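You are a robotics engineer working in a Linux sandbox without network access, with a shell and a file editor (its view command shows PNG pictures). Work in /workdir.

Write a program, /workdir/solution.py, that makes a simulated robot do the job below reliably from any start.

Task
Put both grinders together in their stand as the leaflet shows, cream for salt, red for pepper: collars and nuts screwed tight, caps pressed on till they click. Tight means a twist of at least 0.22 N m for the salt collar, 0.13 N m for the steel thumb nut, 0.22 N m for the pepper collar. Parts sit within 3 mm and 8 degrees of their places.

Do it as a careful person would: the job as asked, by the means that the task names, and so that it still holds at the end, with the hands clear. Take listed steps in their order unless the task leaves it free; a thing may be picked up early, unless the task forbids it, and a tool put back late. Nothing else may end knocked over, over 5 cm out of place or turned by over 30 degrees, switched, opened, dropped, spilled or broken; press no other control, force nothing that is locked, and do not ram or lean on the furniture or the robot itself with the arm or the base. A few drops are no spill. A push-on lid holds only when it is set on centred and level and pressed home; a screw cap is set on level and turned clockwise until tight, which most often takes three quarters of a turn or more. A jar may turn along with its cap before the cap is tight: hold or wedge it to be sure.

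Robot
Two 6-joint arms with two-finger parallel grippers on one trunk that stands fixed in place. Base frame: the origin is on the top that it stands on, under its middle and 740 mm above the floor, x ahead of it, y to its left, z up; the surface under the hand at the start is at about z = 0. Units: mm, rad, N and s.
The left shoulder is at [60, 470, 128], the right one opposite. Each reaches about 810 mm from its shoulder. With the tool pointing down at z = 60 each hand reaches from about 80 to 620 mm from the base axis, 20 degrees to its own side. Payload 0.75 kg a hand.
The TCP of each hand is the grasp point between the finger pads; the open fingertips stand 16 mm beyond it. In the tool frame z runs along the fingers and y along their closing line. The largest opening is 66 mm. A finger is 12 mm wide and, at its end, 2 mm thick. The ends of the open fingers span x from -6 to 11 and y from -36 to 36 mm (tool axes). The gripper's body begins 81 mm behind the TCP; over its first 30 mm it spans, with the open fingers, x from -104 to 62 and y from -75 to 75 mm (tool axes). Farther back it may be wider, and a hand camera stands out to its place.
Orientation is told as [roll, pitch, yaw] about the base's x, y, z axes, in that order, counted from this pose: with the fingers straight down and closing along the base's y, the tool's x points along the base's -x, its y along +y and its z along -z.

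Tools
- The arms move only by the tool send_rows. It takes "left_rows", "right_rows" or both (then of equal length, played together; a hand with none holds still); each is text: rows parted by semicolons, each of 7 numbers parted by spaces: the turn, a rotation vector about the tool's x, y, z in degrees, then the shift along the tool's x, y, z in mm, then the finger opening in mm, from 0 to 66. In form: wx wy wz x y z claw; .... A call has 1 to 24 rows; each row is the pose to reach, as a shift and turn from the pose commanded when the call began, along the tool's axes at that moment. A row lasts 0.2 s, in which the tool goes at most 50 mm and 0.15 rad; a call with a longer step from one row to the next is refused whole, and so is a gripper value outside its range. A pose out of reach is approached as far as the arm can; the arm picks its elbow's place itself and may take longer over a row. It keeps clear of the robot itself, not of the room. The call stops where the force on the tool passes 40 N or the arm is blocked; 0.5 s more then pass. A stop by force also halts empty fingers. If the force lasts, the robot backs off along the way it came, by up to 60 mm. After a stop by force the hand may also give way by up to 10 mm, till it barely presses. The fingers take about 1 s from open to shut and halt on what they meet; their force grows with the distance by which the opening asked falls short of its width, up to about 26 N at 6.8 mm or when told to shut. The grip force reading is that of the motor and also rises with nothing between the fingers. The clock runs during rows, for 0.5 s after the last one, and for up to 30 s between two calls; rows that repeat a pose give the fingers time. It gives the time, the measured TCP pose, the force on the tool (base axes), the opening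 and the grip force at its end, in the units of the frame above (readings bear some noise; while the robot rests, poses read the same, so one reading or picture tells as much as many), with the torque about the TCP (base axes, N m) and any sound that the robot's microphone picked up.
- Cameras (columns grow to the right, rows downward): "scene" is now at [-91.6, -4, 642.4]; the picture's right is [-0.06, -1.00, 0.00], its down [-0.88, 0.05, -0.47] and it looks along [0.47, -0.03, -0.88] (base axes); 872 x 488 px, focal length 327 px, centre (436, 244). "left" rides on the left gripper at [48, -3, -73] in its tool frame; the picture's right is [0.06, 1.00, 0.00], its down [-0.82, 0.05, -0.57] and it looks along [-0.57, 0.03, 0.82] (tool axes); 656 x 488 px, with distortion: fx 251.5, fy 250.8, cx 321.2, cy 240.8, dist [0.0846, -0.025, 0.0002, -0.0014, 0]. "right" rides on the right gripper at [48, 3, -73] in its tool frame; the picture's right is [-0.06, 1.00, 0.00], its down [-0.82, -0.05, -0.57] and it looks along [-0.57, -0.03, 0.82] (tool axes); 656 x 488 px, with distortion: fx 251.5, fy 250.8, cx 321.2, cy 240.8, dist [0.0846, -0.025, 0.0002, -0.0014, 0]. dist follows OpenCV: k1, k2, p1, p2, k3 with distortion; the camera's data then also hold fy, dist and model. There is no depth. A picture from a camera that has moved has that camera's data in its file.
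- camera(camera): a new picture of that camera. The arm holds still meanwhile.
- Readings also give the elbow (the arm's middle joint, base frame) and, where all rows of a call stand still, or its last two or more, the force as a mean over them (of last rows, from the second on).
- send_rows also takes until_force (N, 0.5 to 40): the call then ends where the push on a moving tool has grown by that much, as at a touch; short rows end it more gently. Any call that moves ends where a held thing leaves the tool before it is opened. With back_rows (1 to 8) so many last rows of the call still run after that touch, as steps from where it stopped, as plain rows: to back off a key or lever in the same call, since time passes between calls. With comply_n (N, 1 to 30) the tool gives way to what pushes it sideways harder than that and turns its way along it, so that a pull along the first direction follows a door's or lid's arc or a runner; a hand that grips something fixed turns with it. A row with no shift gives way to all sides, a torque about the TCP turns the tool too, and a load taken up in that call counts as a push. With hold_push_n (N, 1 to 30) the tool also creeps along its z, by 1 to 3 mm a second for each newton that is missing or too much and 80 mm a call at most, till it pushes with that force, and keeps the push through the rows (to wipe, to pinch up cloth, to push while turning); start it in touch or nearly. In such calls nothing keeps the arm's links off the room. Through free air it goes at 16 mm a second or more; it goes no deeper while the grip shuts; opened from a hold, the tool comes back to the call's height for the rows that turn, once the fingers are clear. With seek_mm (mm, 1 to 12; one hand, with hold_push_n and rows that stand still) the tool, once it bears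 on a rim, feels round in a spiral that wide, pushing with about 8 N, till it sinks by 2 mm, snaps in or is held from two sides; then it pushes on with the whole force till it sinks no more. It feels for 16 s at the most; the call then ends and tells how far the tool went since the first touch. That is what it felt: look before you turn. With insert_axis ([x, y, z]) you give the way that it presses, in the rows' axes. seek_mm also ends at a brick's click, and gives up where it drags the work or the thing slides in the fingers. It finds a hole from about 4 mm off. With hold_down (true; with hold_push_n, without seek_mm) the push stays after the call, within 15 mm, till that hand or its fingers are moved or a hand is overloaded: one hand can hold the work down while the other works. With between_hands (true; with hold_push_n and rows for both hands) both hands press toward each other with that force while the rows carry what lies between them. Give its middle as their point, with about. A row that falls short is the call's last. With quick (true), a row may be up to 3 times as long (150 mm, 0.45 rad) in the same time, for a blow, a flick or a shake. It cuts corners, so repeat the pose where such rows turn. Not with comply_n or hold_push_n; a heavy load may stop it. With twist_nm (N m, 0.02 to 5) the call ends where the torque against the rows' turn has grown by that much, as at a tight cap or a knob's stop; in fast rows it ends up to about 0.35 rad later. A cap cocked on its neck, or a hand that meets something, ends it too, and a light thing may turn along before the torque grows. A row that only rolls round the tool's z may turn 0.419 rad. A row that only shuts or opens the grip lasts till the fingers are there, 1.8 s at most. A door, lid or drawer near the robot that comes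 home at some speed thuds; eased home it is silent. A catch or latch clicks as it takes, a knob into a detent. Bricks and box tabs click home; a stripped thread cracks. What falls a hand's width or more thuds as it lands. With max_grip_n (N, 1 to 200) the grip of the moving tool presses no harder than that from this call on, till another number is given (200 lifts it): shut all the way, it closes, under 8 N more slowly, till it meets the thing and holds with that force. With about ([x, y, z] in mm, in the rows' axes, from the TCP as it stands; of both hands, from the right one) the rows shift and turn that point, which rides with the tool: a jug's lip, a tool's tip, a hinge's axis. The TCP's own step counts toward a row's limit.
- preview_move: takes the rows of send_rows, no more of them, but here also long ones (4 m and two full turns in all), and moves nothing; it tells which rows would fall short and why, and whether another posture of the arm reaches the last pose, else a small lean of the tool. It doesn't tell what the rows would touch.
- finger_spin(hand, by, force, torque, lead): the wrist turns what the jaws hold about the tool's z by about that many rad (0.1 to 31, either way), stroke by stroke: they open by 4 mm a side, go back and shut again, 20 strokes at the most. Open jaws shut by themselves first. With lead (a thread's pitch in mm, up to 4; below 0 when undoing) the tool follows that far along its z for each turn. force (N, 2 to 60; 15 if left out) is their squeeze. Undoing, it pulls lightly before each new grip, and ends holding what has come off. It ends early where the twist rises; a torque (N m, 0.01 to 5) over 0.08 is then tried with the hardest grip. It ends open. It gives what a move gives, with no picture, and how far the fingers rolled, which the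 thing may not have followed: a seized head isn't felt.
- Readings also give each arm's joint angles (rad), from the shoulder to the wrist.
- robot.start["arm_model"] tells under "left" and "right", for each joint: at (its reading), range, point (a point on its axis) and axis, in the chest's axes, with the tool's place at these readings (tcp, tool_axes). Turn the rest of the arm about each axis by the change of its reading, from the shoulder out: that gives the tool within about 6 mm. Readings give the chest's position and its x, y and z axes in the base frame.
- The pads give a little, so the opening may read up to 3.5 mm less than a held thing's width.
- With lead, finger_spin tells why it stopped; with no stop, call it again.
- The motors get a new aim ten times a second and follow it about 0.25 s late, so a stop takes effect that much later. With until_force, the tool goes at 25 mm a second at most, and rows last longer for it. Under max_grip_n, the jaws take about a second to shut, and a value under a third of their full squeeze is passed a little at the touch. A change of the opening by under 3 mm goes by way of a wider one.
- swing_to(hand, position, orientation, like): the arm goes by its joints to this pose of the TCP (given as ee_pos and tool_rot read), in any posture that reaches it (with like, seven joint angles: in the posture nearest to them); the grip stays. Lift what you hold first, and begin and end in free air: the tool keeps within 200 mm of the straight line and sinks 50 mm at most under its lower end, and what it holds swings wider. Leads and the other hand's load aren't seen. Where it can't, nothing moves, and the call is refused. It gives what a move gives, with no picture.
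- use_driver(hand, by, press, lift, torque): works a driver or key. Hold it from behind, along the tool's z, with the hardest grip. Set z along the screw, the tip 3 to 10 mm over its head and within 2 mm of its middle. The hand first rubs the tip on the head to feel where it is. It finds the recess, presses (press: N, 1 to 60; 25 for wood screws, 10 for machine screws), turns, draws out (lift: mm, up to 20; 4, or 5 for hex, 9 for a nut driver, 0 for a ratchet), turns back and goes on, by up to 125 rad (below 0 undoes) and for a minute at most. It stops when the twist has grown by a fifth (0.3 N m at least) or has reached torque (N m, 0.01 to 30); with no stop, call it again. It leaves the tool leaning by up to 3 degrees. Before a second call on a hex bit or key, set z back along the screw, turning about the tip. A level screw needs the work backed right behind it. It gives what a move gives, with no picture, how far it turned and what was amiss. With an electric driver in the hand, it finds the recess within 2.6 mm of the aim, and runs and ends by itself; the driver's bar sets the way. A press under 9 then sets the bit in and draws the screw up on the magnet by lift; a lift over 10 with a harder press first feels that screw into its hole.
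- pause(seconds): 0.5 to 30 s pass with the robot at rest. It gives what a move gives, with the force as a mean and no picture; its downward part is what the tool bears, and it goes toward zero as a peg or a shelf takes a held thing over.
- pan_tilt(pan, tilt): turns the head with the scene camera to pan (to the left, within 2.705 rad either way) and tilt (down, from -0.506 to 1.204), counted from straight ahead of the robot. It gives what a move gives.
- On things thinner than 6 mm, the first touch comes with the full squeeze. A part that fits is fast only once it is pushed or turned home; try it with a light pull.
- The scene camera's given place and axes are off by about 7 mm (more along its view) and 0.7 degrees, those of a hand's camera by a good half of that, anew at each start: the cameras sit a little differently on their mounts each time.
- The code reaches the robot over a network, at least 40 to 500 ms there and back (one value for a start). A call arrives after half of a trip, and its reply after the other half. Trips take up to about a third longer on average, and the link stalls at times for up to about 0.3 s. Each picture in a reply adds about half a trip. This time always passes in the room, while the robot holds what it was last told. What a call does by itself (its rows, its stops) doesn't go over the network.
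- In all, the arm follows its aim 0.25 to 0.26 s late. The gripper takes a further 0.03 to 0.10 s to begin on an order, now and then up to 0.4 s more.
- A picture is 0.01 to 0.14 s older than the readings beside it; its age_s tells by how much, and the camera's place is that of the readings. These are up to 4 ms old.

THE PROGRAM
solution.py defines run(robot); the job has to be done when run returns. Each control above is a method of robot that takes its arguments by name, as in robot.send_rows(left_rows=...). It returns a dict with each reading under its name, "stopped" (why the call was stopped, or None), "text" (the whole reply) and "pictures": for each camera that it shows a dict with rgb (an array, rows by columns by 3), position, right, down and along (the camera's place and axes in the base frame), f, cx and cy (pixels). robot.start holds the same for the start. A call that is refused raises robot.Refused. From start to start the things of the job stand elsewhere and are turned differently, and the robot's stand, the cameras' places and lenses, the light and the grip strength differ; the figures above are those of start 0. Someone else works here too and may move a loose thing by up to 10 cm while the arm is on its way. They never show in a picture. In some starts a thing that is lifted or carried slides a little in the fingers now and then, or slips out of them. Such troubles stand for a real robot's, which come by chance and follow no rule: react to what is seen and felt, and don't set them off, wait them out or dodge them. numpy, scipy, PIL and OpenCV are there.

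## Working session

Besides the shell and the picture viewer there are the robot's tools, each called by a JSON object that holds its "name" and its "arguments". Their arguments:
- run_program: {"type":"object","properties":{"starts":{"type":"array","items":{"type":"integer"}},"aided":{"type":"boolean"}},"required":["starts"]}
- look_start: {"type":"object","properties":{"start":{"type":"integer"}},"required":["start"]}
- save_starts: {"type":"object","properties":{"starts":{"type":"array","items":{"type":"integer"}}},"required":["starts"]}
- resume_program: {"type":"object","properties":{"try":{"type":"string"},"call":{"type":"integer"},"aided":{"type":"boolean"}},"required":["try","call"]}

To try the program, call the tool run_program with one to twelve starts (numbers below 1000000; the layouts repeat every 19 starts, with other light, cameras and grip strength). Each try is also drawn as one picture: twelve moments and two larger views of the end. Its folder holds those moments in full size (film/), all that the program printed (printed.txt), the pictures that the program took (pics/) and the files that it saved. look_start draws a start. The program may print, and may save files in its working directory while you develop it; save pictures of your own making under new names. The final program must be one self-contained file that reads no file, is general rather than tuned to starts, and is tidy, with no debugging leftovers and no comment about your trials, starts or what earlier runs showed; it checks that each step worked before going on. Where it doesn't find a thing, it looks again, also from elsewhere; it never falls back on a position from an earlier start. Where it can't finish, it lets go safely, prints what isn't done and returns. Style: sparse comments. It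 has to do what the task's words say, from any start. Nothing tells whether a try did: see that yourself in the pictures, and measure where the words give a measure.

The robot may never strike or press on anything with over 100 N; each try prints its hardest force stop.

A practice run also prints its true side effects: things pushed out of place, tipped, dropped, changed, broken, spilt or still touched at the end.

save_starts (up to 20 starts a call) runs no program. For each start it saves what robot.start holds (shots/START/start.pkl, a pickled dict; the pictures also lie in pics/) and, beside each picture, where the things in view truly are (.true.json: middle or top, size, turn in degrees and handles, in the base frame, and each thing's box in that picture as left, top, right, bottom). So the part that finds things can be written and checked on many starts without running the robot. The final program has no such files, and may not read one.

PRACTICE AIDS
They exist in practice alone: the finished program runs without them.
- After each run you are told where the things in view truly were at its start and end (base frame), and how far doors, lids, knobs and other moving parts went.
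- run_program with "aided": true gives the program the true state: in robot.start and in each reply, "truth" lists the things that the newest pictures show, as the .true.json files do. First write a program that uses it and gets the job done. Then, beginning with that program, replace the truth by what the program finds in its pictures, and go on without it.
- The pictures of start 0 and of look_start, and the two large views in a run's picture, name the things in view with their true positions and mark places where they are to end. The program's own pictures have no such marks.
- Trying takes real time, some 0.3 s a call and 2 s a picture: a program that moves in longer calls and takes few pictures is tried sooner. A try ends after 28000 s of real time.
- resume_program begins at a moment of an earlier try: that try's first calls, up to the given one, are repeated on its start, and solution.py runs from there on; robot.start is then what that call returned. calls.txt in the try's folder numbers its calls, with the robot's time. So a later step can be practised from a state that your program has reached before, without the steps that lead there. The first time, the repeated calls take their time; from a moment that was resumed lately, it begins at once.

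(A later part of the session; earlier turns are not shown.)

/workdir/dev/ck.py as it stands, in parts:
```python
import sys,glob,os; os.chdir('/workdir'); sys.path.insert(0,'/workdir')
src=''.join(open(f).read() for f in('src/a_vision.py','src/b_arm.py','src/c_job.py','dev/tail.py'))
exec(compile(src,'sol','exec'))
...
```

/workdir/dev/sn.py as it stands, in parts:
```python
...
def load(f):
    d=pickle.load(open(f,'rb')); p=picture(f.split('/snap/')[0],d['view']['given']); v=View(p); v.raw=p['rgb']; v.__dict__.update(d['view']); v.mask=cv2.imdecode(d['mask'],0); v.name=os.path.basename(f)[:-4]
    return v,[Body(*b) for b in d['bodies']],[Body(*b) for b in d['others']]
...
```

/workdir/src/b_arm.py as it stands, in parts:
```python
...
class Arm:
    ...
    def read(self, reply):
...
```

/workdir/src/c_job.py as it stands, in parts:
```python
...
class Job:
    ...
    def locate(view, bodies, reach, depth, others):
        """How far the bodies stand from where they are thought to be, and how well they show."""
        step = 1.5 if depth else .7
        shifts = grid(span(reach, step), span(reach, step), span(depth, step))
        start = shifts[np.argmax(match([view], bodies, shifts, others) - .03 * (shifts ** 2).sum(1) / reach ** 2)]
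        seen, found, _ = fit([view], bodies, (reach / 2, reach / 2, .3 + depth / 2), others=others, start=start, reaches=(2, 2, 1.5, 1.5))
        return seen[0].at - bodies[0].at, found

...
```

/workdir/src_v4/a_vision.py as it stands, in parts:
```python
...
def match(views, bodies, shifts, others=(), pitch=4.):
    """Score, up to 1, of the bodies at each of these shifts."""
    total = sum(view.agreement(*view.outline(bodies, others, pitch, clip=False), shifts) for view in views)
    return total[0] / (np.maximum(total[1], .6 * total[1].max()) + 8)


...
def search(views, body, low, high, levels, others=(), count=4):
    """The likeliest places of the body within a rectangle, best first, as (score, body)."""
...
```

```bash
cd /workdir; sed -n '/^173 inspect near/,/^193 peck/p' runs/022_start55/notes.txt | cut -c1-200; echo; sed -n '/pick salt collar/,/measure salt collar/p' runs/020_start18/notes.txt | cut -c1-200
```

```text
173 inspect near 49.80 in hand [-2.1 -0.2 15.8] ax[0.5 0.4] 0.62 target [ 2.3  1.3 -0.0] 0.58
173    off [-4.5  1.2  0.0] 83.12 probe 0
174   go [ 1.4 -1.1  0.4  0.2 -1.3  0.1] dq [-6.4 -2.0  1.5  3.7 -1.1 -3.1] F [ 0.9  1.0 -0.9] 1
174    off [ 1.7 -1.0  0.0] 83.61 probe 0
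175   go [ 0.3 -0.5 -0.2  0.3 -1.0 -0.1] dq [ 0.6  1.2 -1.1 -4.5  2.1  1.9] F [0.6 0.3 0.7] 1
175    off [ 0.6 -0.4  0.0] 83.42 probe 0
176   go [ 0.1 -0.6  4.0 -0.1 -0.8 -0.1] dq [  0.3 -12.2   4.3   0.1  -4.0   0.6] F [-0.8 -4.6  8.5] 3
176    foot [ 0.3 -0.6 79.1] for 75 F 8.50
176 peck collar [ 0.3 -0.6 79.1] rest 72.50
177   go [-0.8 -0.7 -6.8 -0.5  0.2 -0.2] dq [ 1.1 10.3  8.4 -0.1 -8.7  4.2] F [-1.9 -2.5 -1.4] 1
177 inspect near 49.80 in hand [-2.1 -0.2 15.8] ax[0.6 0.4] 0.60 target [-0.1  0.3 -0.0] 0.59
177    off [-2.7  0.6  0.0] 74.96 probe 0
179   go [ 3.8  3.5  4.3  0.3 -0.7  0.3] dq [ -6.6   1.5 -17.3   3.5   1.9 -10.4] F [-1.0 -2.3  0.7] 1
179    off [3.8 3.3 0.0] 79.29 probe 0
180   go [ 1.3  0.9 -0.1 -0.3 -0.1  0.1] dq [ 0.3 -0.7  1.2 -4.8 -7.5  1.5] F [-0.5 -1.0 -0.8] 1
180    off [1.3 0.8 0.0] 79.21 probe 0
180   go [-0.7 -0.5  0.2 -0.7  0.6  0.1] dq [-1.0  0.2 -0.9  4.6  5.8 -2.9] F [-0.7 -1.9  0.0] 1
181   go [-0.6 -0.6  2.4 -0.9  0.9 -0.0] dq [-1.4 -4.9 -0.4  2.2  0.6 -0.1] F [-0.8 -1.6 -0.5] 1
181    foot [-0.8 -0.8 77.3] for 75 F -0.50
182   go [-0.4 -0.6  4.5 -1.1  1.0 -0.1] dq [ -0.5 -10.0  -0.1   0.7  -0.7   0.2] F [-1.0 -3.4  7.8] 1
182    foot [-0.7 -0.9 75.5] for 71 F 7.80
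182 peck collar [-0.7 -0.9 75.5] rest 72.50
183   go [-0.0 -1.4 -4.4 -0.6  0.2  0.2] dq [-1.0  7.3  4.5 -1.0 -0.9 -0.7] F [ 1.3  3.0 -2.7] 1
183 inspect near 49.80 in hand [-2.0 -0.2 15.8] ax[0.7 0.4] 0.58 target [0.5 0.0 0.0] 0.55
183    off [-2.9 -0.3  0.0] 74.92 probe 0
184   go [ 1.3  0.3  3.0 -0.2 -0.6  0.3] dq [-4.2 -3.8 -4.8  2.7  3.6 -1.7] F [ 1.1  3.3 -2.3] 1
184    off [1.4 0.0 0.0] 77.93 probe 0
185   go [ 0.6  0.1 -0.1 -0.1 -0.4  0.2] dq [-0.8 -0.8  1.5 -1.4 -3.7 -0.3] F [ 2.0  1.3 -2.6] 1
185    off [0.7 0.1 0.0] 77.85 probe 0
186   go [ 0.5 -0.0  0.1 -0.1 -0.4  0.2] dq [ 0.1 -0.5  0.4 -3.1 -1.6  0.1] F [ 1.4  2.0 -1.8] 1
187   go [ 0.1 -0.2  2.8 -0.5 -0.2  0.2] dq [ 0.7 -6.8  0.6  0.1  1.3  0.7] F [ 0.0 -1.1  3.0] 1
187    foot [ 0.2 -0.3 75.3] for 72.51 F 3.00
188   go [ 0.6 -0.3  6.6 -0.5  0.1 -0.0] dq [ -3.4 -13.7  -2.1   4.8   2.2  -1.0] F [-0.1 -3.8 10.1] 1
188    foot [ 0.6 -0.4 75.1] for 68.51 F 10.10
188 peck collar [ 0.6 -0.4 75.1] rest 72.50
189   go [ 0.6  0.1 -3.6 -0.4  0.2 -0.1] dq [-0.6 10.2 -2.9 -1.2  1.3  0.8] F [ 0.6 -0.1 -3.0] 1
189 inspect near 49.80 in hand [-2.3 -0.2 15.9] ax[1.2 0.4] 0.61 target [1.1 1.4 0.1] 0.44
189    off [-2.6 -0.3  0.0] 74.98 probe 0
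190   go [ 1.1  1.0  3.2  0.0 -0.9  0.1] dq [-3.8 -2.2 -8.0  4.1  5.1 -3.4] F [-0.4  0.9 -2.3] 1
190    off [1.2 0.8 0.0] 78.21 probe 0
191   go [-0.1  1.0  0.4  0.1 -0.8  0.1] dq [ 1.5 -0.4 -0.8 -1.8 -3.5  0.9] F [ 0.5  1.6 -2.8] 1
191    off [0.2 1.0 0.0] 78.61 probe 0
192   go [-0.4 -0.5  0.3 -0.3 -0.6  0.2] dq [-0.8 -0.3 -0.8  1.4  4.1 -2.9] F [ 0.9  1.2 -2.3] 1
193   go [-0.6 -0.1  3.0 -0.8 -0.4  0.2] dq [ 1.1 -5.8 -1.4 -0.8  1.0  1.4] F [-1.3 -4.6  6.2] 1
193    foot [-0.4 -0.3 75.1] for 72.09 F 6.20
193 peck collar [-0.4 -0.3 75.1] rest 72.50

307 pick salt collar [241.1 223.0   4.0] [-0.4 -0.1  0.6] 0.82 yaw -0.26 lean 0.00
310   go [ 1.5 -1.0  0.6 -0.2  0.0  0.0] dq [-0.8  1.3 -4.6 -1.9 -0.2  0.5] F [-0.9 -0.3  0.7] 5
311   go [0.9 0.0 0.1 0.0 0.2 0.1] dq [-4.2  2.5 -3.8  3.5  3.7 -5.5] F [ 0.5 -0.8  1.3] 1
313 gripped 49.80 miss [0.9 0.0 0.1] seen [-0.2  0.2  1.6] in hand [ 0.4  0.0 16.1] 0.66
316   go [ 1.4  1.0  0.1 -0.2  0.1 -0.1] dq [-5.4 -2.8  3.7  2.9 -3.2 -7.2] F [-0.4  3.0 -1.5] 11
316 inspect far 49.80 in hand [ 0.4 -0.0 15.9] ax[0.1 0.4] 0.66 target [ 0.1  0.1 -0.0] 0.60
318   go [-4.1  0.9 -1.8  0.5  0.1 -0.2] dq [ 8.6 -0.1  6.3 -1.3  2.1  6.0] F [-0.6  2.8 -0.5] 3
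320   go [ 0.0 -0.6  1.6 -0.1  0.1 -0.0] dq [-0.3  0.4 -6.1  1.3  5.2 -1.1] F [-0.2  1.3 -0.2] 1
320 inspect near 49.80 in hand [ 0.4 -0.0 15.9] ax[0.1 0.4] 0.66 target [ 2.7 -1.5  0.0] 0.62
320    off [-1.8  0.7  0.0] 86.14 probe 0
321   go [-1.4  0.2 -0.6 -0.2 -0.4 -0.1] dq [ 1.8 -0.7  3.2  1.6 -1.8  0.0] F [ 0.5  0.8 -0.3] 1
321    off [-1.2  0.1  0.0] 85.51 probe 0
322   go [-0.7  0.3 -0.1 -0.2 -0.6 -0.2] dq [ 0.3 -0.5  1.3  1.6  0.1  0.4] F [-0.6  0.7 -0.6] 1
322    off [-0.6  0.2  0.0] 85.38 probe 0
324   go [ 0.9 -1.0  3.9  0.4 -0.7 -0.3] dq [-0.5 -8.3 -0.0 -4.9 -6.2 -0.7] F [0.3 2.0 4.1] 3
324    foot [ 1.1 -0.9 78.9] for 75 F 4.10
325   go [ 1.4 -0.8  5.2  0.6 -0.6 -0.2] dq [ -1.7 -11.0  -0.4   1.3   0.0  -0.8] F [-1.1  3.5 11.7] 1
325    foot [ 1.5 -0.6 76.2] for 71 F 11.70
325 peck collar [ 1.5 -0.6 76.2] rest 72.50
326   go [-0.2  0.5 -6.4  0.9  0.1  0.1] dq [ 1.3 14.5 -1.7 -2.9  2.8  4.1] F [ 1.2 -2.0 -1.9] 1
326 inspect near 49.50 in hand [ 0.3  0.2 16.2] ax[-1.0  0.3] 0.30 target [-0.7  0.6  0.1] 0.53
326    off [1.5 0.0 0.0] 75.89 probe 0
328   go [ 0.4 -0.5  1.0  0.7  1.5  0.2] dq [ 0.8 -4.5  3.9 -1.1 -5.6 -1.9] F [ 1.4 -3.2 -0.6] 1
328    off [-0.0 -0.2  0.0] 76.85 probe 0
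329   go [-0.1 -0.6  2.2  0.8  1.6  0.3] dq [ 0.5 -5.0  0.5  1.4 -0.8  2.3] F [-0.5  1.5  4.7] 1
329    foot [-0.6 -0.4 75.4] for 73.18 F 4.70
330   go [-0.3 -0.6  5.8  1.2  1.9  0.1] dq [-0.7 -7.7 -7.6  2.7 10.1 -4.5] F [-1.5  3.8 10.5] 1
330    foot [-0.9 -0.3 75.0] for 69.18 F 10.50
330 peck collar [-0.9 -0.3 75.0] rest 72.50
331   go [ 0.2  0.3 -4.1  0.7  0.5  0.1] dq [-2.5 12.1 -5.1  4.7  6.9 -1.1] F [ 1.2 -2.5  0.0] 1
331 inspect near 49.50 in hand [ 0.2  0.3 16.4] ax[-0.9  0.1] 0.34 target [ 0.0 -0.2  0.0] 0.53
331    off [0.9 0.4 0.0] 77.20 probe 0
333   go [-0.7 -0.8 -0.2  0.4  0.5  0.3] dq [ 2.3 -3.1  5.3 -0.2 -8.3  2.4] F [ 0.2 -3.3  0.0] 1
333    off [-0.8 -0.7  0.0] 77.05 probe 0
334   go [-1.4  1.0  0.2  0.8  0.6  0.2] dq [ 0.6 -1.1  1.1  4.4  6.4 -0.3] F [-0.2 -2.3 -1.1] 1
334    off [-1.6  1.3  0.0] 77.27 probe 0
335   go [0.2 1.6 0.2 1.0 0.1 0.3] dq [ 0.3 -0.0 -0.7 -4.1  9.0  4.9] F [ 0.8 -1.5 -0.3] 1
336   go [-0.9  0.6  2.6  0.9  0.2 -0.1] dq [ 1.9 -8.6  5.2  2.4 -9.7 -5.3] F [-0.9 -0.9  2.2] 1
336    foot [-0.9  0.8 74.6] for 72.02 F 2.20
337   go [-1.4  0.6  5.4  1.0  0.2 -0.1] dq [  1.3 -12.1   1.1  -0.6  -1.1   0.6] F [-1.4  3.2 10.9] 1
337    foot [-1.4  0.8 73.4] for 68.02 F 10.90
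337 peck collar [-1.4  0.8 73.4] rest 72.50
337 CK saltcollardown
338   bear [-0.4  0.1  0.3] for 8 [192.4  31.4  83.1]
340   bear [-1.0  2.0 13.6] for 8 [192.3  31.9  83.0]
342 turn 1.44 [-2.8  3.9 69.6] F [-1.2  0.4 11.4] T [14.0  0.0  7.0] 49.20 False
347 measure salt collar [ 0.1 -0.1 72.2] ax[-0.2  0.1] 0.71 group 0.67 [-2.4  3.2 -0.8] seat 66
```

```bash
cd /workdir; python3 - <<'E'
import re,glob,os,numpy as np
np.set_printoptions(precision=1,suppress=True,linewidth=200)
V=lambda s:np.array(s.replace('ax','').split(),float)
D={}
for d in sorted(glob.glob('runs/017_start*')+glob.glob('runs/02[02]_start*')):
    L=open(d+'/notes.txt').read().split('\n')
    for i,l in enumerate(L[:-4]):
        m=re.search(r'peck (\w+) \[(.*?)\]',l)
        if m and ' go ' in L[i+1] and 'inspect near' in L[i+2] and ' off ' in L[i+3]:
            g=re.search(r'go \[(.*?)\] dq \[(.*?)\] F \[(.*?)\]',L[i+1]); o=re.search(r'off \[(.*?)\] (\S+)',L[i+3])
            p=re.search(r'go \[(.*?)\] dq \[(.*?)\] F \[(.*?)\]',L[i-2])
            D.setdefault(m[1],[]).append((d[5:],V(m[2])[2],V(p[2])[1] if p else 0,V(p[3])[2] if p else 0,V(g[1])[2],V(g[2])[1],V(g[2])[2],V(g[3])[2],float(o[2])))
for k,v in D.items():
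    print(k)
    for x in v[:30]: print('  %-12s peck %.1f (dq %.0f F %.0f) short %.1f dq %.0f %.0f F %.1f -> %.1f'%x)
E
```

```text
seal
  017_start0   peck 78.3 (dq -9 F 7) short -2.3 dq 8 -4 F -0.3 -> 81.1
  017_start17  peck 76.8 (dq -14 F 11) short -4.2 dq 8 1 F -1.4 -> 80.3
  017_start17  peck 76.2 (dq -13 F 9) short -3.1 dq 9 -4 F 0.1 -> 80.5
  020_start16  peck 74.5 (dq -10 F 8) short -1.8 dq 8 -7 F 0.2 -> 78.9
  020_start19  peck 77.8 (dq -14 F 15) short -3.1 dq 1 9 F -2.4 -> 80.3
  020_start19  peck 76.8 (dq -13 F 12) short -1.6 dq 9 -8 F -0.4 -> 81.5
  020_start19  peck 75.3 (dq -13 F 13) short -3.0 dq 11 -6 F -0.1 -> 78.7
  020_start19  peck 78.1 (dq -13 F 8) short -1.4 dq 5 -4 F -0.3 -> 82.6
  020_start19  peck 79.0 (dq -10 F 7) short -2.2 dq 9 -6 F 0.7 -> 81.0
  020_start19  peck 78.6 (dq -10 F 6) short -2.1 dq 11 -10 F -0.7 -> 81.1
  020_start19  peck 79.2 (dq -12 F 6) short -3.5 dq 9 -1 F -1.9 -> 79.6
  020_start19  peck 68.6 (dq -9 F 7) short -1.5 dq -1 7 F -1.8 -> 72.9
  020_start19  peck 68.8 (dq -11 F 12) short -3.4 dq 14 -10 F -0.4 -> 71.9
  020_start19  peck 69.2 (dq -9 F 9) short -2.9 dq 10 -4 F -1.6 -> 72.2
  020_start19  peck 68.9 (dq -12 F 13) short -4.2 dq 8 2 F -2.2 -> 71.9
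  020_start19  peck 79.3 (dq -12 F 8) short -1.7 dq 9 -7 F -1.6 -> 81.9
  020_start19  peck 78.8 (dq -13 F 9) short -3.4 dq 6 3 F -0.2 -> 79.9
  020_start21  peck 76.1 (dq -10 F 14) short -3.5 dq 11 -6 F 0.4 -> 79.1
  020_start21  peck 73.9 (dq -9 F 12) short -3.5 dq 11 -6 F 1.0 -> 76.2
  020_start21  peck 74.3 (dq -13 F 13) short -4.6 dq 11 -2 F -2.6 -> 77.0
  020_start23  peck 72.3 (dq -3 F 7) short -4.1 dq 9 0 F -0.5 -> 70.8
  020_start24  peck 78.9 (dq -12 F 6) short -0.7 dq 6 -6 F -0.3 -> 82.1
  020_start25  peck 76.8 (dq -13 F 12) short -3.3 dq 7 -0 F -2.4 -> 79.0
  022_start39  peck 72.4 (dq -5 F 7) short -1.0 dq 6 -6 F -0.7 -> 77.2
  022_start55  peck 80.3 (dq -12 F 7) short -1.0 dq 7 -7 F -0.2 -> 80.1
  022_start55  peck 72.5 (dq -5 F 7) short -1.4 dq 5 -3 F 1.0 -> 75.6
washer
  017_start0   peck 123.5 (dq -12 F 8) short -4.4 dq 11 -2 F -0.4 -> 126.6
  017_start0   peck 123.7 (dq -8 F 8) short -4.3 dq 10 0 F 1.3 -> 126.7
  017_start0   peck 125.4 (dq -11 F 5) short -3.6 dq 8 0 F -2.1 -> 129.4
  017_start0   peck 125.3 (dq -16 F 13) short -0.9 dq 1 1 F -0.1 -> 130.7
  017_start0   peck 126.8 (dq -10 F 5) short -3.6 dq 8 -0 F 0.5 -> 127.1
  017_start0   peck 124.8 (dq -13 F 11) short -5.2 dq 10 3 F -1.5 -> 125.4
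  017_start10  peck 127.6 (dq -14 F 9) short -0.4 dq 7 -8 F 0.0 -> 130.7
  017_start10  peck 119.2 (dq -4 F 6) short -3.7 dq 2 9 F -1.4 -> 121.3
  017_start10  peck 118.7 (dq -11 F 10) short -1.8 dq 8 -5 F -0.5 -> 123.2
  017_start10  peck 118.6 (dq -14 F 15) short -3.6 dq 5 5 F -2.1 -> 121.6
  017_start10  peck 119.1 (dq -12 F 15) short -2.6 dq 7 -2 F -0.1 -> 122.6
  017_start10  peck 118.2 (dq -13 F 12) short -4.0 dq 8 3 F -0.2 -> 119.9
  017_start10  peck 117.8 (dq -14 F 15) short -2.9 dq 9 -4 F 0.7 -> 121.2
  017_start10  peck 118.0 (dq -15 F 14) short -4.7 dq 8 4 F -1.7 -> 119.7
  017_start10  peck 118.1 (dq -14 F 12) short -2.1 dq 8 -5 F 0.0 -> 122.1
  017_start10  peck 118.0 (dq -15 F 14) short -4.2 dq 5 7 F -2.6 -> 120.0
  017_start10  peck 118.7 (dq -12 F 14) short -2.4 dq 8 -3 F 0.5 -> 122.3
  017_start10  peck 126.4 (dq -11 F 7) short -3.2 dq 6 3 F -1.4 -> 127.7
  017_start17  peck 125.4 (dq -16 F 12) short -2.9 dq 9 -5 F 1.3 -> 128.0
  017_start7   peck 116.7 (dq -16 F 14) short -4.1 dq 6 5 F -1.2 -> 118.4
  017_start7   peck 116.5 (dq -15 F 12) short -2.4 dq 6 -1 F 0.6 -> 119.8
  017_start7   peck 116.9 (dq -16 F 16) short -3.0 dq 7 -0 F 0.1 -> 119.8
  017_start7   peck 117.0 (dq -9 F 14) short -2.1 dq 6 -1 F -0.7 -> 120.8
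  017_start7   peck 116.8 (dq -14 F 14) short -3.6 dq 8 1 F -0.5 -> 119.1
  017_start7   peck 117.1 (dq -16 F 12) short -2.5 dq 6 -0 F 0.5 -> 120.7
  017_start7   peck 117.0 (dq -8 F 7) short -3.4 dq 5 4 F -1.7 -> 119.6
  017_start7   peck 117.1 (dq -13 F 12) short -3.3 dq 10 -3 F 0.1 -> 119.6
  017_start7   peck 117.1 (dq -18 F 17) short -2.4 dq 5 1 F 1.2 -> 120.8
  017_start7   peck 117.1 (dq -14 F 15) short -2.8 dq 5 2 F -0.8 -> 119.9
  017_start7   peck 117.6 (dq -12 F 12) short -2.0 dq 6 -3 F -0.3 -> 122.4
nut
  017_start0   peck 125.0 (dq -10 F 9) short -2.9 dq 5 3 F -0.8 -> 130.2
  017_start10  peck 125.0 (dq -14 F 10) short -4.7 dq 7 5 F -4.6 -> 126.1
  017_start10  peck 126.7 (dq -14 F 14) short -2.5 dq 8 -3 F 0.1 -> 130.0
  017_start7   peck 124.5 (dq -13 F 10) short -5.6 dq 10 4 F -4.6 -> 124.7
  017_start7   peck 124.8 (dq -4 F 2) short -4.5 dq 11 -2 F -1.6 -> 125.8
  017_start7   peck 124.3 (dq -9 F 8) short -5.6 dq 16 -5 F -4.0 -> 124.7
  017_start7   peck 124.3 (dq -16 F 14) short -5.3 dq 16 -5 F -2.9 -> 124.8
  017_start7   peck 126.8 (dq -15 F 10) short -3.3 dq 7 1 F -0.9 -> 128.3
  017_start7   peck 124.3 (dq -9 F 8) short -4.3 dq 12 -2 F -2.4 -> 125.9
  020_start14  peck 125.4 (dq -8 F 8) short -4.7 dq 8 4 F -2.0 -> 129.1
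  020_start14  peck 127.7 (dq -14 F 14) short -3.3 dq 8 -2 F 0.0 -> 129.7
  020_start14  peck 125.7 (dq -14 F 7) short -3.6 dq 10 -3 F -4.0 -> 129.6
  020_start14  peck 125.8 (dq -14 F 8) short -6.2 dq 9 6 F -2.8 -> 126.5
  020_start14  peck 125.9 (dq -11 F 7) short -2.6 dq 6 -1 F -1.9 -> 130.1
  020_start14  peck 125.9 (dq -14 F 8) short -6.1 dq 12 2 F -2.8 -> 127.2
  020_start14  peck 126.7 (dq -16 F 12) short -3.5 dq 8 -1 F -1.2 -> 129.2
  020_start14  peck 126.4 (dq -14 F 9) short -1.7 dq 2 2 F 0.4 -> 132.5
  020_start14  peck 129.6 (dq -14 F 5) short -2.1 dq -0 7 F 2.4 -> 130.0
  020_start14  peck 126.7 (dq -15 F 9) short -5.0 dq 7 5 F -1.1 -> 128.4
  020_start14  peck 127.3 (dq -15 F 12) short -4.3 dq 10 -0 F -1.2 -> 128.2
  020_start14  peck 127.4 (dq -16 F 10) short -0.7 dq 0 2 F 0.2 -> 131.1
  020_start14  peck 126.6 (dq -13 F 11) short -5.2 dq 9 3 F 3.0 -> 127.5
  020_start14  peck 125.7 (dq -12 F 10) short -5.9 dq 11 2 F -2.8 -> 126.6
  020_start14  peck 126.0 (dq -9 F 11) short -4.9 dq 10 0 F 0.5 -> 128.4
  020_start14  peck 125.8 (dq -14 F 10) short -2.9 dq 3 4 F -0.5 -> 129.7
  020_start14  peck 125.9 (dq -12 F 12) short -6.0 dq 15 -4 F -1.5 -> 126.4
  020_start14  peck 126.0 (dq -8 F 13) short -5.5 dq 8 6 F 0.1 -> 126.9
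  020_start14  peck 125.8 (dq -9 F 8) short -4.5 dq 6 6 F -1.4 -> 128.3
  020_start14  peck 125.8 (dq -13 F 10) short -1.7 dq 5 -3 F -0.2 -> 130.4
  020_start14  peck 125.8 (dq -16 F 12) short -3.1 dq 7 -1 F -1.3 -> 129.3
collar
  017_start10  peck 75.6 (dq -10 F 11) short -1.2 dq 5 -3 F -0.3 -> 78.7
  017_start10  peck 76.4 (dq -8 F 6) short -2.6 dq 4 3 F 0.5 -> 79.8
  017_start17  peck 76.3 (dq -11 F 7) short -4.6 dq 9 -0 F -1.0 -> 78.4
  017_start3   peck 75.1 (dq -10 F 8) short -2.7 dq 8 -3 F -0.7 -> 78.0
  020_start13  peck 75.0 (dq -9 F 12) short -2.1 dq 8 -5 F -0.6 -> 77.0
  020_start16  peck 75.1 (dq -8 F 11) short -4.0 dq 13 -6 F -0.3 -> 77.1
  020_start18  peck 76.2 (dq -11 F 12) short -6.4 dq 14 -2 F -1.9 -> 75.9
  020_start18  peck 75.0 (dq -8 F 10) short -4.1 dq 12 -5 F 0.0 -> 77.2
  020_start18  peck 75.2 (dq -9 F 11) short -1.4 dq 10 -10 F -0.5 -> 78.4
  020_start19  peck 75.8 (dq -8 F 12) short -2.2 dq 11 -9 F -0.3 -> 79.0
  020_start20  peck 76.6 (dq -11 F 8) short -4.3 dq 11 -3 F -0.5 -> 77.5
  020_start20  peck 78.3 (dq -6 F 9) short -4.1 dq 8 3 F -0.6 -> 79.7
  020_start22  peck 79.7 (dq -11 F 6) short -3.2 dq 10 -4 F -0.5 -> 81.2
  020_start22  peck 78.5 (dq -10 F 7) short -4.0 dq 9 1 F 0.3 -> 80.1
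  020_start22  peck 78.6 (dq -7 F 7) short -5.4 dq 14 -2 F -1.6 -> 78.7
  020_start22  peck 77.5 (dq -6 F 6) short -4.4 dq 13 -5 F -1.2 -> 78.0
  020_start24  peck 77.2 (dq -12 F 10) short -3.4 dq 10 -4 F -1.0 -> 80.0
  022_start46  peck 74.9 (dq -8 F 9) short -2.6 dq 9 -4 F -0.7 -> 78.1
  022_start52  peck 77.0 (dq -10 F 11) short -1.6 dq 4 -1 F -2.5 -> 82.3
  022_start52  peck 75.8 (dq -11 F 13) short -2.3 dq 8 -4 F -0.1 -> 77.8
  022_start52  peck 74.7 (dq -12 F 13) short -3.1 dq 11 -6 F -0.2 -> 76.8
  022_start55  peck 79.1 (dq -12 F 8) short -6.8 dq 10 8 F -1.4 -> 75.0
  022_start55  peck 75.5 (dq -10 F 8) short -4.4 dq 7 4 F -2.7 -> 74.9
  022_start55  peck 75.1 (dq -14 F 10) short -3.6 dq 10 -3 F -3.0 -> 75.0
  022_start55  peck 75.1 (dq -6 F 6) short -5.7 dq 10 4 F -3.9 -> 73.3
  022_start55  peck 74.8 (dq -10 F 12) short -5.1 dq 9 4 F -2.6 -> 74.3
  022_start55  peck 75.2 (dq -13 F 12) short -5.0 dq 8 4 F -2.4 -> 76.1
  022_start55  peck 74.7 (dq -14 F 12) short -5.7 dq 7 10 F -2.4 -> 73.0
  022_start55  peck 74.9 (dq -16 F 11) short -4.3 dq 5 7 F -2.9 -> 75.1
  022_start55  peck 74.9 (dq -13 F 11) short -5.5 dq 12 1 F -2.6 -> 73.6
cone
  017_start10  peck 125.4 (dq -8 F 6) short -3.0 dq 6 2 F -1.3 -> 128.0
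  017_start17  peck 123.6 (dq -12 F 8) short -4.5 dq 9 1 F -1.0 -> 125.7
  020_start13  peck 124.6 (dq -14 F 12) short -4.2 dq 11 -2 F -1.3 -> 127.0
  020_start20  peck 124.7 (dq -14 F 12) short -3.1 dq -1 12 F 0.0 -> 128.0
  020_start20  peck 107.1 (dq 0 F 0) short -1.0 dq -5 12 F -0.6 -> 112.5
  022_start45  peck 125.0 (dq -9 F 7) short -4.6 dq 10 2 F -2.1 -> 126.1
  022_start45  peck 107.0 (dq 0 F 0) short -0.4 dq -3 5 F -1.0 -> 112.5
  022_start52  peck 104.4 (dq 0 F 0) short -1.3 dq 0 4 F -0.3 -> 108.8
ring
  017_start17  peck 85.4 (dq -12 F 7) short -3.8 dq 12 -7 F -0.1 -> 88.2
jar
  017_start3   peck 14.7 (dq -9 F 9) short -3.9 dq 9 -0 F -1.8 -> 17.6
  017_start7   peck 16.5 (dq -15 F 13) short -3.5 dq 8 0 F -2.6 -> 18.1
  020_start18  peck 16.1 (dq -11 F 12) short -5.0 dq 13 -4 F -1.3 -> 17.7
  020_start23  peck 15.2 (dq -8 F 9) short -3.6 dq 10 -4 F -1.3 -> 18.2
  020_start24  peck 15.5 (dq -14 F 14) short -5.0 dq 11 1 F -3.0 -> 16.7
  020_start24  peck 17.7 (dq -12 F 9) short -3.8 dq 8 2 F -2.6 -> 17.9
  022_start55  peck 19.8 (dq -15 F 4) short -2.7 dq 9 -4 F 5.3 -> 16.9
head
  017_start3   peck 86.2 (dq -13 F 14) short -3.5 dq 2 9 F -1.4 -> 86.0
```

```bash
cd /workdir; python3 - <<'E'
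import re,glob,os,numpy as np
V=lambda s:np.array(s.replace('ax','').split(),float)
for d in sorted(glob.glob('runs/017_start*')+glob.glob('runs/02[02]_start*')):
    D={}
    for l in open(d+'/notes.txt'):
        m=re.match(r'(\d+) pick (\w+) (\w+)',l)
        if m: who=m[2]
        m=re.search(r'inspect near .*in hand \[(.*?)\]',l)
        if m: z=V(m[1])[2]
        m=re.search(r'peck (\w+) \[(.*?)\]',l)
        if m: D.setdefault(who,{}).setdefault(m[1],[]).append((V(m[2])[2],z))
    for w,e in D.items():
        if 'nut' in e: print(d[5:],w[0],*[f"{k} {e[k][-1][0]:.1f}" for k in ('jar','collar','spring','ring','cone','head','washer')],'nut',f"(z {e['nut'][0][1]})",*[f'{x[0]:.1f}' for x in e['nut'][:12]])
E
ls runs/020_start14/snap | grep nut | head -30
```

```text
017_start0 s jar -0.6 collar 71.7 spring 82.6 ring 82.3 cone 93.4 head 81.9 washer 112.1 nut (z 20.7) 125.0 123.7
017_start1 s jar -0.6 collar 72.2 spring 82.7 ring 82.5 cone 92.4 head 82.6 washer 113.4 nut (z 18.7) 124.2
017_start10 p jar 0.1 collar 73.6 spring 82.2 ring 82.7 cone 93.1 head 83.4 washer 114.4 nut (z 17.8) 125.0 126.7 124.1
017_start17 s jar -0.3 collar 73.0 spring 81.3 ring 82.8 cone 91.2 head 83.0 washer 114.8 nut (z 19.7) 123.0
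017_start4 p jar 0.0 collar 73.0 spring 83.3 ring 83.0 cone 93.3 head 83.3 washer 113.9 nut (z 18.7) 123.4
017_start7 p jar 0.6 collar 73.6 spring 82.3 ring 83.4 cone 92.5 head 83.1 washer 114.0 nut (z 17.8) 124.5 124.8 124.3 124.3 126.8 124.3 124.1
020_start13 s jar -1.3 collar 71.9 spring 83.7 ring 82.2 cone 92.2 head 81.9 washer 115.8 nut (z 19.1) 123.5
020_start13 p jar 0.2 collar 73.4 spring 84.4 ring 83.6 cone 93.7 head 83.3 washer 116.8 nut (z 17.9) 123.7
020_start14 s jar -0.2 collar 72.3 spring 81.8 ring 83.1 cone 92.8 head 83.4 washer 114.2 nut (z 17.0) 125.4 127.7 125.7 125.8 125.9 125.9 126.7 126.4 129.6 126.7 127.3 127.4
020_start16 s jar -0.7 collar 71.8 spring 83.9 ring 82.6 cone 92.4 head 82.2 washer 118.7 nut (z 18.1) 123.7
020_start18 s jar -0.1 collar 73.4 spring 82.5 ring 82.9 cone 92.6 head 82.8 washer 117.7 nut (z 17.7) 126.7 123.7
020_start19 s jar -0.5 collar 72.2 spring 82.9 ring 83.0 cone 93.3 head 82.8 washer 116.6 nut (z 18.9) 126.2 123.7
020_start19 p jar 0.5 collar 74.2 spring 82.4 ring 83.5 cone 92.8 head 82.7 washer 118.1 nut (z 17.0) 124.3
020_start20 s jar -0.2 collar 73.9 spring 82.9 ring 83.1 cone 92.6 head 83.1 washer 118.0 nut (z 18.6) 123.9
020_start21 s jar -0.4 collar 74.5 spring 82.9 ring 82.7 cone 93.0 head 83.0 washer 116.5 nut (z 18.2) 124.6
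020_start22 s jar -0.1 collar 73.6 spring 81.8 ring 83.4 cone 92.0 head 82.9 washer 115.5 nut (z 16.4) 124.0
020_start24 s jar -0.3 collar 73.0 spring 81.2 ring 82.2 cone 92.0 head 83.0 washer 118.0 nut (z 16.9) 123.8
020_start25 s jar -0.1 collar 72.6 spring 82.7 ring 83.0 cone 92.1 head 83.2 washer 117.6 nut (z 19.4) 124.0
022_start38 p jar 0.5 collar 73.4 spring 82.4 ring 83.8 cone 92.9 head 82.8 washer 118.6 nut (z 17.3) 123.5
022_start43 p jar 0.4 collar 73.1 spring 84.9 ring 83.4 cone 94.9 head 83.2 washer 118.4 nut (z 17.2) 123.5
022_start45 p jar 0.1 collar 72.7 spring 82.6 ring 83.2 cone 92.6 head 83.2 washer 116.1 nut (z 17.7) 124.4
022_start50 p jar -0.0 collar 73.4 spring 83.8 ring 83.4 cone 93.3 head 83.2 washer 117.2 nut (z 17.6) 124.0
0708.3_19_l_over_nut.pkl
0711.6_20_l_grip_nut.pkl
0716.4_21_l_far_nut.pkl
0718.9_22_l_near_nut.pkl
0724.5_23_l_near_nut.pkl
0729.7_24_l_near_nut.pkl
0735.1_25_l_near_nut.pkl
0741.2_26_l_near_nut.pkl
0744.4_27_l_near_nut.pkl
0749.9_28_l_near_nut.pkl
0752.7_29_l_near_nut.pkl
0757.7_30_l_near_nut.pkl
0761.8_31_l_near_nut.pkl
0767.2_32_l_near_nut.pkl
0770.4_33_l_near_nut.pkl
0776.2_34_l_near_nut.pkl
0779.8_35_l_near_nut.pkl
0792.3_36_l_over_nut.pkl
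0795.9_37_l_grip_nut.pkl
0799.3_38_l_far_nut.pkl
0801.7_39_l_near_nut.pkl
0805.4_40_l_near_nut.pkl
0808.3_41_l_near_nut.pkl
0811.2_42_l_near_nut.pkl
0817.1_43_l_near_nut.pkl
0819.9_44_l_near_nut.pkl
0822.7_45_l_near_nut.pkl
0825.4_46_l_near_nut.pkl
0828.3_47_l_near_nut.pkl
0831.1_48_l_near_nut.pkl
```

```bash
cd /workdir; cat dev/tv.py | head -30; cat > dev/lift.py <<'E'
from sn import *
import re
exec(open('src/b_arm.py').read()); exec(open('src/c_job.py').read())
np.set_printoptions(precision=1,suppress=True,linewidth=200,floatmode='fixed')
for f in sorted(sum([glob.glob(f'runs/{p}/snap/*near_{sys.argv[1]}.pkl') for p in sys.argv[2:]],[])):
    v,B,O=load(f); held,guides=B[0],B[1:]
    s0,f0=Job.locate(v,guides,3,0,[held]+O)
    s,fo=Job.locate(v,guides,3,12,[held]+O)
    print(f[5:].replace('/snap/',' '),f'{held.at[2]-12:.1f}',s0,f'{f0:.2f}',s,f'{fo:.2f}')
E
python3 dev/lift.py nut '020_start1[34689]' '022_*' | head -90
```

```text
import os; os.environ['OPENBLAS_NUM_THREADS']='1'
import sys,time,pickle; sys.path.insert(0,'dev'); sys.path.insert(0,'src')
from a_vision import *
from sheet import *
np.set_printoptions(precision=2,suppress=True,linewidth=170)
def nom(h): t,R=MOUNTS[h]; return pose(t,Rotation.from_matrix(R).as_matrix())
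def overlay(v,bodies,s=2,others=()):
    im=cv2.resize(v.image,None,fx=s,fy=s,interpolation=cv2.INTER_CUBIC)
    for b in bodies:
        for u in v.project(v.outline([b],[o for o in list(bodies)+list(others) if o is not b])[0]): cv2.circle(im,tuple(((u+.5)*s).astype(int)),1,(0,255,0),-1)
    return im
if __name__=='__main__':
  import geo
  for r in (9,1,17):
    P=pics(f'runs/005_start{r}'); B=geo.scene(r)
    for h,s in (('left',1),('right',-1)):
        E=[e for e in P if e['cam']==h]; t=time.time()
        m,q=find_mount(View(E[0]['pic']),nom(h),66); print(r,h,gap(m,nom(h))*[1,1,1,57,57,57],q,geo.MOUNT[r,h][:3],round(time.time()-t,2))
        for e in [e for e in E if e['tag']=='tray' and e['p'][2]>150 and e['p'][0]>170][:2]:
            v=View(e['pic']); v.mask_fingers(m,66); v.T=v.given@inverse(nom(h))@m; t=time.time(); out=[]
            for k in ('jar','collar','head','seal','cap','ring','well'):
                hue={'jar':'salt' if s>0 else 'pepper','seal':'orange','ring':'grey','well':'wood'}.get(k,'cream' if s>0 else 'red')
                f=search([v],Body(k,hue),(0,-130 if s>0 else -450),(340,420 if s>0 else 100),[4])
                tr=[p for kk,p in B if kk==k]
                out.append(k+' '+' '.join(f'{sc:.2f}@{min(norm((b.at-p)[:2]) for p in tr):.0f}' for sc,b in f[:2]))
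            print('   ',' | '.join(out),round(time.time()-t,1),round(v.grain,2))
020_start13 0708.6_15_l_near_nut.pkl 130.8 [-0.0  0.0  0.1] 0.51 [-0.1 -0.0  0.3] 0.52
020_start13 0945.0_36_r_near_nut.pkl 131.0 [ 0.0 -0.0 -0.0] 0.53 [ 0.0 -0.0 -0.1] 0.53
020_start14 0718.9_22_l_near_nut.pkl 132.8 [-0.1 -0.0  0.3] 0.54 [-0.3 -0.0  1.2] 0.56
020_start14 0724.5_23_l_near_nut.pkl 129.1 [ 0.0 -0.1 -0.1] 0.47 [ 0.2 -0.1 -1.3] 0.48
020_start14 0729.7_24_l_near_nut.pkl 129.7 [-0.1  0.0  0.3] 0.44 [-0.6  0.1  2.6] 0.50
020_start14 0735.1_25_l_near_nut.pkl 129.6 [-0.1 -0.0  0.4] 0.49 [-0.4 -0.1  2.1] 0.55
020_start14 0741.2_26_l_near_nut.pkl 126.5 [-0.1 -0.0  0.3] 0.52 [-0.2 -0.1  1.3] 0.55
020_start14 0744.4_27_l_near_nut.pkl 130.1 [-0.1 -0.1  0.4] 0.51 [-0.4 -0.1  2.1] 0.57
020_start14 0749.9_28_l_near_nut.pkl 127.2 [-0.1 -0.0  0.4] 0.48 [-0.3 -0.0  1.6] 0.52
020_start14 0752.7_29_l_near_nut.pkl 129.2 [-0.1 -0.0  0.3] 0.48 [-0.3 -0.1  2.0] 0.52
020_start14 0757.7_30_l_near_nut.pkl 132.5 [-0.1 -0.0  0.3] 0.46 [-0.4 -0.1  2.2] 0.51
020_start14 0761.8_31_l_near_nut.pkl 130.0 [-0.0 -0.0  0.3] 0.51 [-0.3 -0.1  1.8] 0.54
020_start14 0767.2_32_l_near_nut.pkl 128.4 [-0.2 -0.1  0.5] 0.49 [-0.5 -0.2  1.4] 0.54
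020_start14 0770.4_33_l_near_nut.pkl 128.2 [-0.1 -0.0  0.4] 0.49 [-0.3 -0.2  1.2] 0.53
020_start14 0776.2_34_l_near_nut.pkl 131.1 [-0.1 -0.0  0.3] 0.56 [-0.2 -0.0  1.1] 0.58
020_start14 0779.8_35_l_near_nut.pkl 127.4 [ 0.0 -0.0  0.1] 0.40 [ 0.0 -0.1  1.4] 0.41
020_start14 0801.7_39_l_near_nut.pkl 132.4 [-0.1  0.0  0.3] 0.53 [-0.4 -0.0  2.0] 0.57
020_start14 0805.4_40_l_near_nut.pkl 126.6 [-0.1 -0.0  0.4] 0.48 [-0.3  0.0  1.9] 0.52
020_start14 0808.3_41_l_near_nut.pkl 128.4 [-0.1  0.0  0.5] 0.43 [-0.4 -0.0  3.2] 0.53
020_start14 0811.2_42_l_near_nut.pkl 129.7 [-0.1 -0.0  0.4] 0.51 [-0.4 -0.0  2.1] 0.56
020_start14 0817.1_43_l_near_nut.pkl 126.4 [-0.1 -0.0  0.3] 0.50 [-0.3 -0.0  1.4] 0.52
020_start14 0819.9_44_l_near_nut.pkl 126.9 [-0.1 -0.0  0.3] 0.52 [-0.3 -0.0  1.3] 0.54
020_start14 0822.7_45_l_near_nut.pkl 128.3 [-0.1 -0.0  0.4] 0.50 [-0.4 -0.0  1.8] 0.54
020_start14 0825.4_46_l_near_nut.pkl 130.4 [-0.1  0.0  0.3] 0.50 [-0.3 -0.0  1.6] 0.53
020_start14 0828.3_47_l_near_nut.pkl 129.3 [-0.1 -0.0  0.3] 0.51 [-0.3 -0.1  1.6] 0.55
020_start14 0831.1_48_l_near_nut.pkl 128.6 [-0.0  0.1 -0.1] 0.39 [ 0.1 -0.0 -1.2] 0.40
020_start14 0833.8_49_l_near_nut.pkl 128.1 [-0.0 -0.0  0.2] 0.48 [-0.2 -0.1  1.0] 0.48
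020_start14 0838.0_50_l_near_nut.pkl 130.0 [-0.1 -0.0  0.3] 0.48 [-0.3 -0.1  1.7] 0.50
020_start14 0841.7_51_l_near_nut.pkl 130.8 [-0.1 -0.0  0.3] 0.49 [-0.3 -0.0  1.5] 0.52
020_start14 0844.8_52_l_near_nut.pkl 129.9 [ 0.0  0.0 -0.2] 0.44 [ 1.2 -0.0  3.1] 0.52
020_start14 0867.1_56_l_near_nut.pkl 130.6 [-0.0  0.0  0.0] 0.37 [ 0.3 -0.2 -3.1] 0.40
020_start14 0869.0_57_l_near_nut.pkl 126.1 [-0.1 -0.0  0.3] 0.50 [-0.3 -0.0  1.6] 0.52
020_start14 0872.0_58_l_near_nut.pkl 126.5 [-0.1 -0.0  0.4] 0.49 [-0.4 -0.1  1.8] 0.52
020_start14 0874.8_59_l_near_nut.pkl 128.0 [-0.1 -0.0  0.3] 0.48 [-0.4 -0.2  1.9] 0.51
020_start14 0877.6_60_l_near_nut.pkl 128.5 [-0.1  0.0  0.3] 0.49 [-0.4 -0.1  2.0] 0.53
020_start14 0880.4_61_l_near_nut.pkl 127.7 [-0.1  0.0  0.4] 0.48 [-0.4 -0.1  2.0] 0.51
020_start14 0884.0_62_l_near_nut.pkl 128.0 [-0.1 -0.1  0.4] 0.48 [-0.4 -0.2  2.2] 0.52
020_start14 0886.8_63_l_near_nut.pkl 128.5 [-0.1 -0.0  0.3] 0.46 [-0.4 -0.1  1.5] 0.49
020_start14 0890.4_64_l_near_nut.pkl 128.3 [-0.1 -0.1  0.2] 0.49 [-0.2 -0.0  0.9] 0.50
020_start14 0894.0_65_l_near_nut.pkl 127.9 [-0.0 -0.0  0.2] 0.50 [-0.2 -0.1  1.0] 0.50
020_start14 0897.5_66_l_near_nut.pkl 128.2 [-0.0 -0.0  0.1] 0.46 [-0.2 -0.1  0.8] 0.46
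020_start14 0900.4_67_l_near_nut.pkl 129.2 [-0.9 -0.9 -0.1] 0.46 [-0.5 -0.1  2.2] 0.44
020_start14 0905.0_68_l_near_nut.pkl 129.1 [-0.1 -0.1  0.3] 0.43 [-0.5  0.1  2.0] 0.48
020_start14 0907.7_69_l_near_nut.pkl 129.3 [-0.0 -0.0  0.4] 0.51 [-0.2 -0.1  2.3] 0.55
020_start14 0929.6_73_l_near_nut.pkl 130.2 [-0.1 -0.0  0.3] 0.48 [-0.3 -0.0  1.5] 0.51
020_start14 0935.0_74_l_near_nut.pkl 128.3 [-0.1 -0.0  0.3] 0.41 [-0.8  0.1  2.7] 0.51
020_start14 0939.7_75_l_near_nut.pkl 128.2 [-0.1 -0.1  0.3] 0.49 [-0.4 -0.2  1.7] 0.53
020_start14 0942.5_76_l_near_nut.pkl 128.4 [-0.1 -0.0  0.3] 0.49 [-0.4 -0.1  1.7] 0.52
020_start14 0945.3_77_l_near_nut.pkl 129.8 [ 0.0  0.0 -0.2] 0.40 [ 0.4 -0.1 -1.9] 0.45
020_start14 0949.8_78_l_near_nut.pkl 129.5 [ 0.1 -0.1 -0.2] 0.37 [ 0.5 -0.1 -2.5] 0.42
020_start14 0954.3_79_l_near_nut.pkl 129.7 [ 0.1 -0.1 -0.2] 0.38 [ 0.5 -0.1 -2.9] 0.42
020_start14 0958.0_80_l_near_nut.pkl 128.1 [-0.1  0.0  0.4] 0.48 [-0.5  0.1  2.1] 0.53
020_start14 0960.0_81_l_near_nut.pkl 129.0 [-0.1 -0.0  0.4] 0.43 [-0.6  0.1  3.0] 0.53
020_start14 0965.8_82_l_near_nut.pkl 126.7 [-0.1  0.0  0.3] 0.45 [-0.3  0.0  1.3] 0.47
020_start14 0968.6_83_l_near_nut.pkl 127.2 [-0.1  0.0  0.3] 0.41 [-0.5  0.1  2.0] 0.45
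020_start14 0971.3_84_l_near_nut.pkl 127.6 [-0.1  0.0 -0.1] 0.40 [ 0.2 -0.0 -1.3] 0.41
020_start14 0975.8_85_l_near_nut.pkl 130.5 [ 0.0  0.0 -0.1] 0.38 [ 0.2 -0.0 -1.3] 0.38
020_start14 0979.4_86_l_near_nut.pkl 130.5 [-0.1 -0.0  0.2] 0.47 [-0.4 -0.2  1.6] 0.50
020_start14 1005.1_90_l_near_nut.pkl 131.1 [-0.0 -0.0  0.2] 0.48 [-0.3 -0.1  1.3] 0.50
020_start14 1008.3_91_l_near_nut.pkl 127.5 [ 0.0 -0.0 -0.1] 0.44 [ 0.2 -0.1 -1.1] 0.46
020_start14 1013.2_92_l_near_nut.pkl 129.0 [-0.1 -0.0  0.3] 0.47 [-0.4 -0.2  2.2] 0.51
020_start14 1018.7_93_l_near_nut.pkl 128.4 [-0.0  0.0  0.3] 0.40 [-0.6 -0.4  2.9] 0.47
020_start14 1024.2_94_l_near_nut.pkl 127.7 [-0.0 -0.0  0.2] 0.48 [-0.2 -0.1  0.9] 0.49
020_start16 0636.2_23_l_near_nut.pkl 131.2 [-0.1 -0.1  0.1] 0.50 [-0.3 -0.1  1.7] 0.51
020_start18 0902.1_27_l_near_nut.pkl 132.2 [-0.0  0.0  0.1] 0.57 [-0.1  0.0  0.3] 0.57
020_start18 0908.5_28_l_near_nut.pkl 128.9 [-0.0  0.0  0.1] 0.55 [-0.1  0.1  0.4] 0.55
020_start19 0969.1_31_l_near_nut.pkl 132.8 [ 0.0  0.0 -0.1] 0.65 [ 0.0  0.0 -0.3] 0.66
020_start19 0975.3_32_l_near_nut.pkl 130.4 [ 0.0  0.0 -0.1] 0.66 [ 0.1  0.0 -0.5] 0.67
020_start19 1258.1_54_r_near_nut.pkl 133.3 [-0.0  0.0  0.2] 0.61 [-0.3  0.1  1.0] 0.63
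022_start38 0489.0_67_r_near_nut.pkl 130.4 [-0.0 -0.0  0.1] 0.51 [-0.2  0.1  0.9] 0.52
022_start43 0455.5_67_r_near_nut.pkl 131.9 [ 0.0 -0.0 -0.1] 0.46 [ 0.1 -0.0 -0.6] 0.45
022_start45 0398.9_68_r_near_nut.pkl 130.9 [-0.0  0.0 -0.0] 0.55 [ 0.0  0.0 -0.1] 0.56
022_start50 0506.4_72_r_near_nut.pkl 131.4 [-0.0  0.0  0.1] 0.58 [-0.1  0.0  0.9] 0.60
```

```bash
cd /workdir; python3 - <<'E'
import re,glob,os,numpy as np
np.set_printoptions(precision=2,suppress=True,linewidth=200)
V=lambda s:np.array(s.replace('ax','').split(),float)
D={}
for d in sorted(glob.glob('runs/017_start*')+glob.glob('runs/02[012]_start*')):
    P=[]
    for l in open(d+'/notes.txt'):
        m=re.search(r'measure (\w+) (\w+) \[(.*?)\] ax\[(.*?)\] (\S+) group (\S+) .*seat (\S+)',l)
        if m: P.append((m[2],V(m[3])[2]-float(m[7]),float(m[5]),float(m[6])))
        elif re.search('turn|tighten|peck',l): P=[]
        m=re.search(r'CK (salt|pepper)(\w+)',l)
        if m and P and m[2]==P[-1][0]: D.setdefault(m[2],[]).append((d[5:],P)); P=[]
for k,v in D.items():
    a=np.array([p[0][1:] for _,p in v]); print(k,len(v),'dz',a[:,0].mean().round(2),a[:,0].std().round(2),np.sort(a[:,0])[[0,1,-3,-2,-1]],'score',np.sort(a[:,1])[[0,1,2,len(a)//2]],'multi',[(n,[(round(float(x[1]),1),x[2]) for x in p]) for n,p in v if len(p)>1])
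E
grep -h MISHAP runs/02[012]_*/notes.txt | cut -d' ' -f3- | sort | uniq -c | sort -rn
```

```text
jar 45 dz -0.7 1.24 [-5.4 -4.3  0.3  0.3  0.4] score [0.35 0.43 0.44 0.61] multi [('020_start18', [(-4.3, 0.49), (-4.2, 0.48), (-1.9, 0.51)]), ('020_start24', [(-2.2, 0.35), (-1.1, 0.57)])]
seal 43 dz 0.49 0.32 [-0.4 -0.2  1.1  1.1  1.2] score [0.65 0.65 0.66 0.77] multi []
collar 39 dz 0.79 0.43 [-0.2 -0.1  1.4  1.5  1.8] score [0.53 0.57 0.57 0.67] multi []
spring 38 dz 0.16 2.06 [-3.6 -3.1  4.3  4.4  4.7] score [0.4  0.42 0.42 0.51] multi [('020_start13', [(4.3, 0.55), (4.7, 0.49), (0.3, 0.55)]), ('020_start14', [(3.0, 0.49), (0.7, 0.55)]), ('020_start16', [(3.4, 0.45), (3.4, 0.46), (-0.7, 0.49)]), ('022_start38', [(4.7, 0.44), (0.4, 0.44)]), ('022_start53', [(4.4, 0.47), (2.3, 0.44)])]
ring 38 dz 0.76 0.63 [-0.8 -0.6  1.8  2.   2. ] score [0.61 0.63 0.64 0.82] multi []
cone 38 dz 0.96 0.73 [-0.5 -0.1  2.   2.   3.6] score [0.49 0.51 0.52 0.63] multi [('022_start53', [(3.6, 0.49), (2.4, 0.51)])]
head 38 dz 0.03 0.53 [-1.  -0.9  1.   1.   1.1] score [0.61 0.62 0.62 0.68] multi []
washer 38 dz 0.96 2.83 [-1.1 -1.   9.9 10.2 10.5] score [0.33 0.34 0.36 0.68] multi []
nut 17 dz 0.1 0.67 [-1.2 -0.9  0.8  0.9  1.2] score [0.4  0.53 0.56 0.63] multi []
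cap 8 dz 0.15 0.66 [-0.4 -0.3  0.   1.   1.5] score [0.56 0.65 0.68 0.71] multi [('020_start19', [(1.5, 0.76), (0.2, 0.74)]), ('021_start16', [(1.0, 0.56), (-0.6, 0.65)])]
     57 the right arm was stopped
     30 the nut cannot be found within reach
     10 the seal cannot be found within reach
      5 the spring cannot be found within reach
      5 the jar cannot be found within reach
      4 the nut does not go on
      3 the seal was not gripped well
      2 the spring does not sit in its place
      2 the nut slipped out of the fingers
      2 the nut does not show
      2 the jar slipped out of the fingers
      1 the stand cannot be found
      1 the seal slipped out of the fingers
      1 the seal does not sit in its place
      1 the seal does not go on
      1 the nut does not take its thread
      1 the grinder does not show from the side
      1 the cone does not sit in its place
      1 the collar does not go on
```

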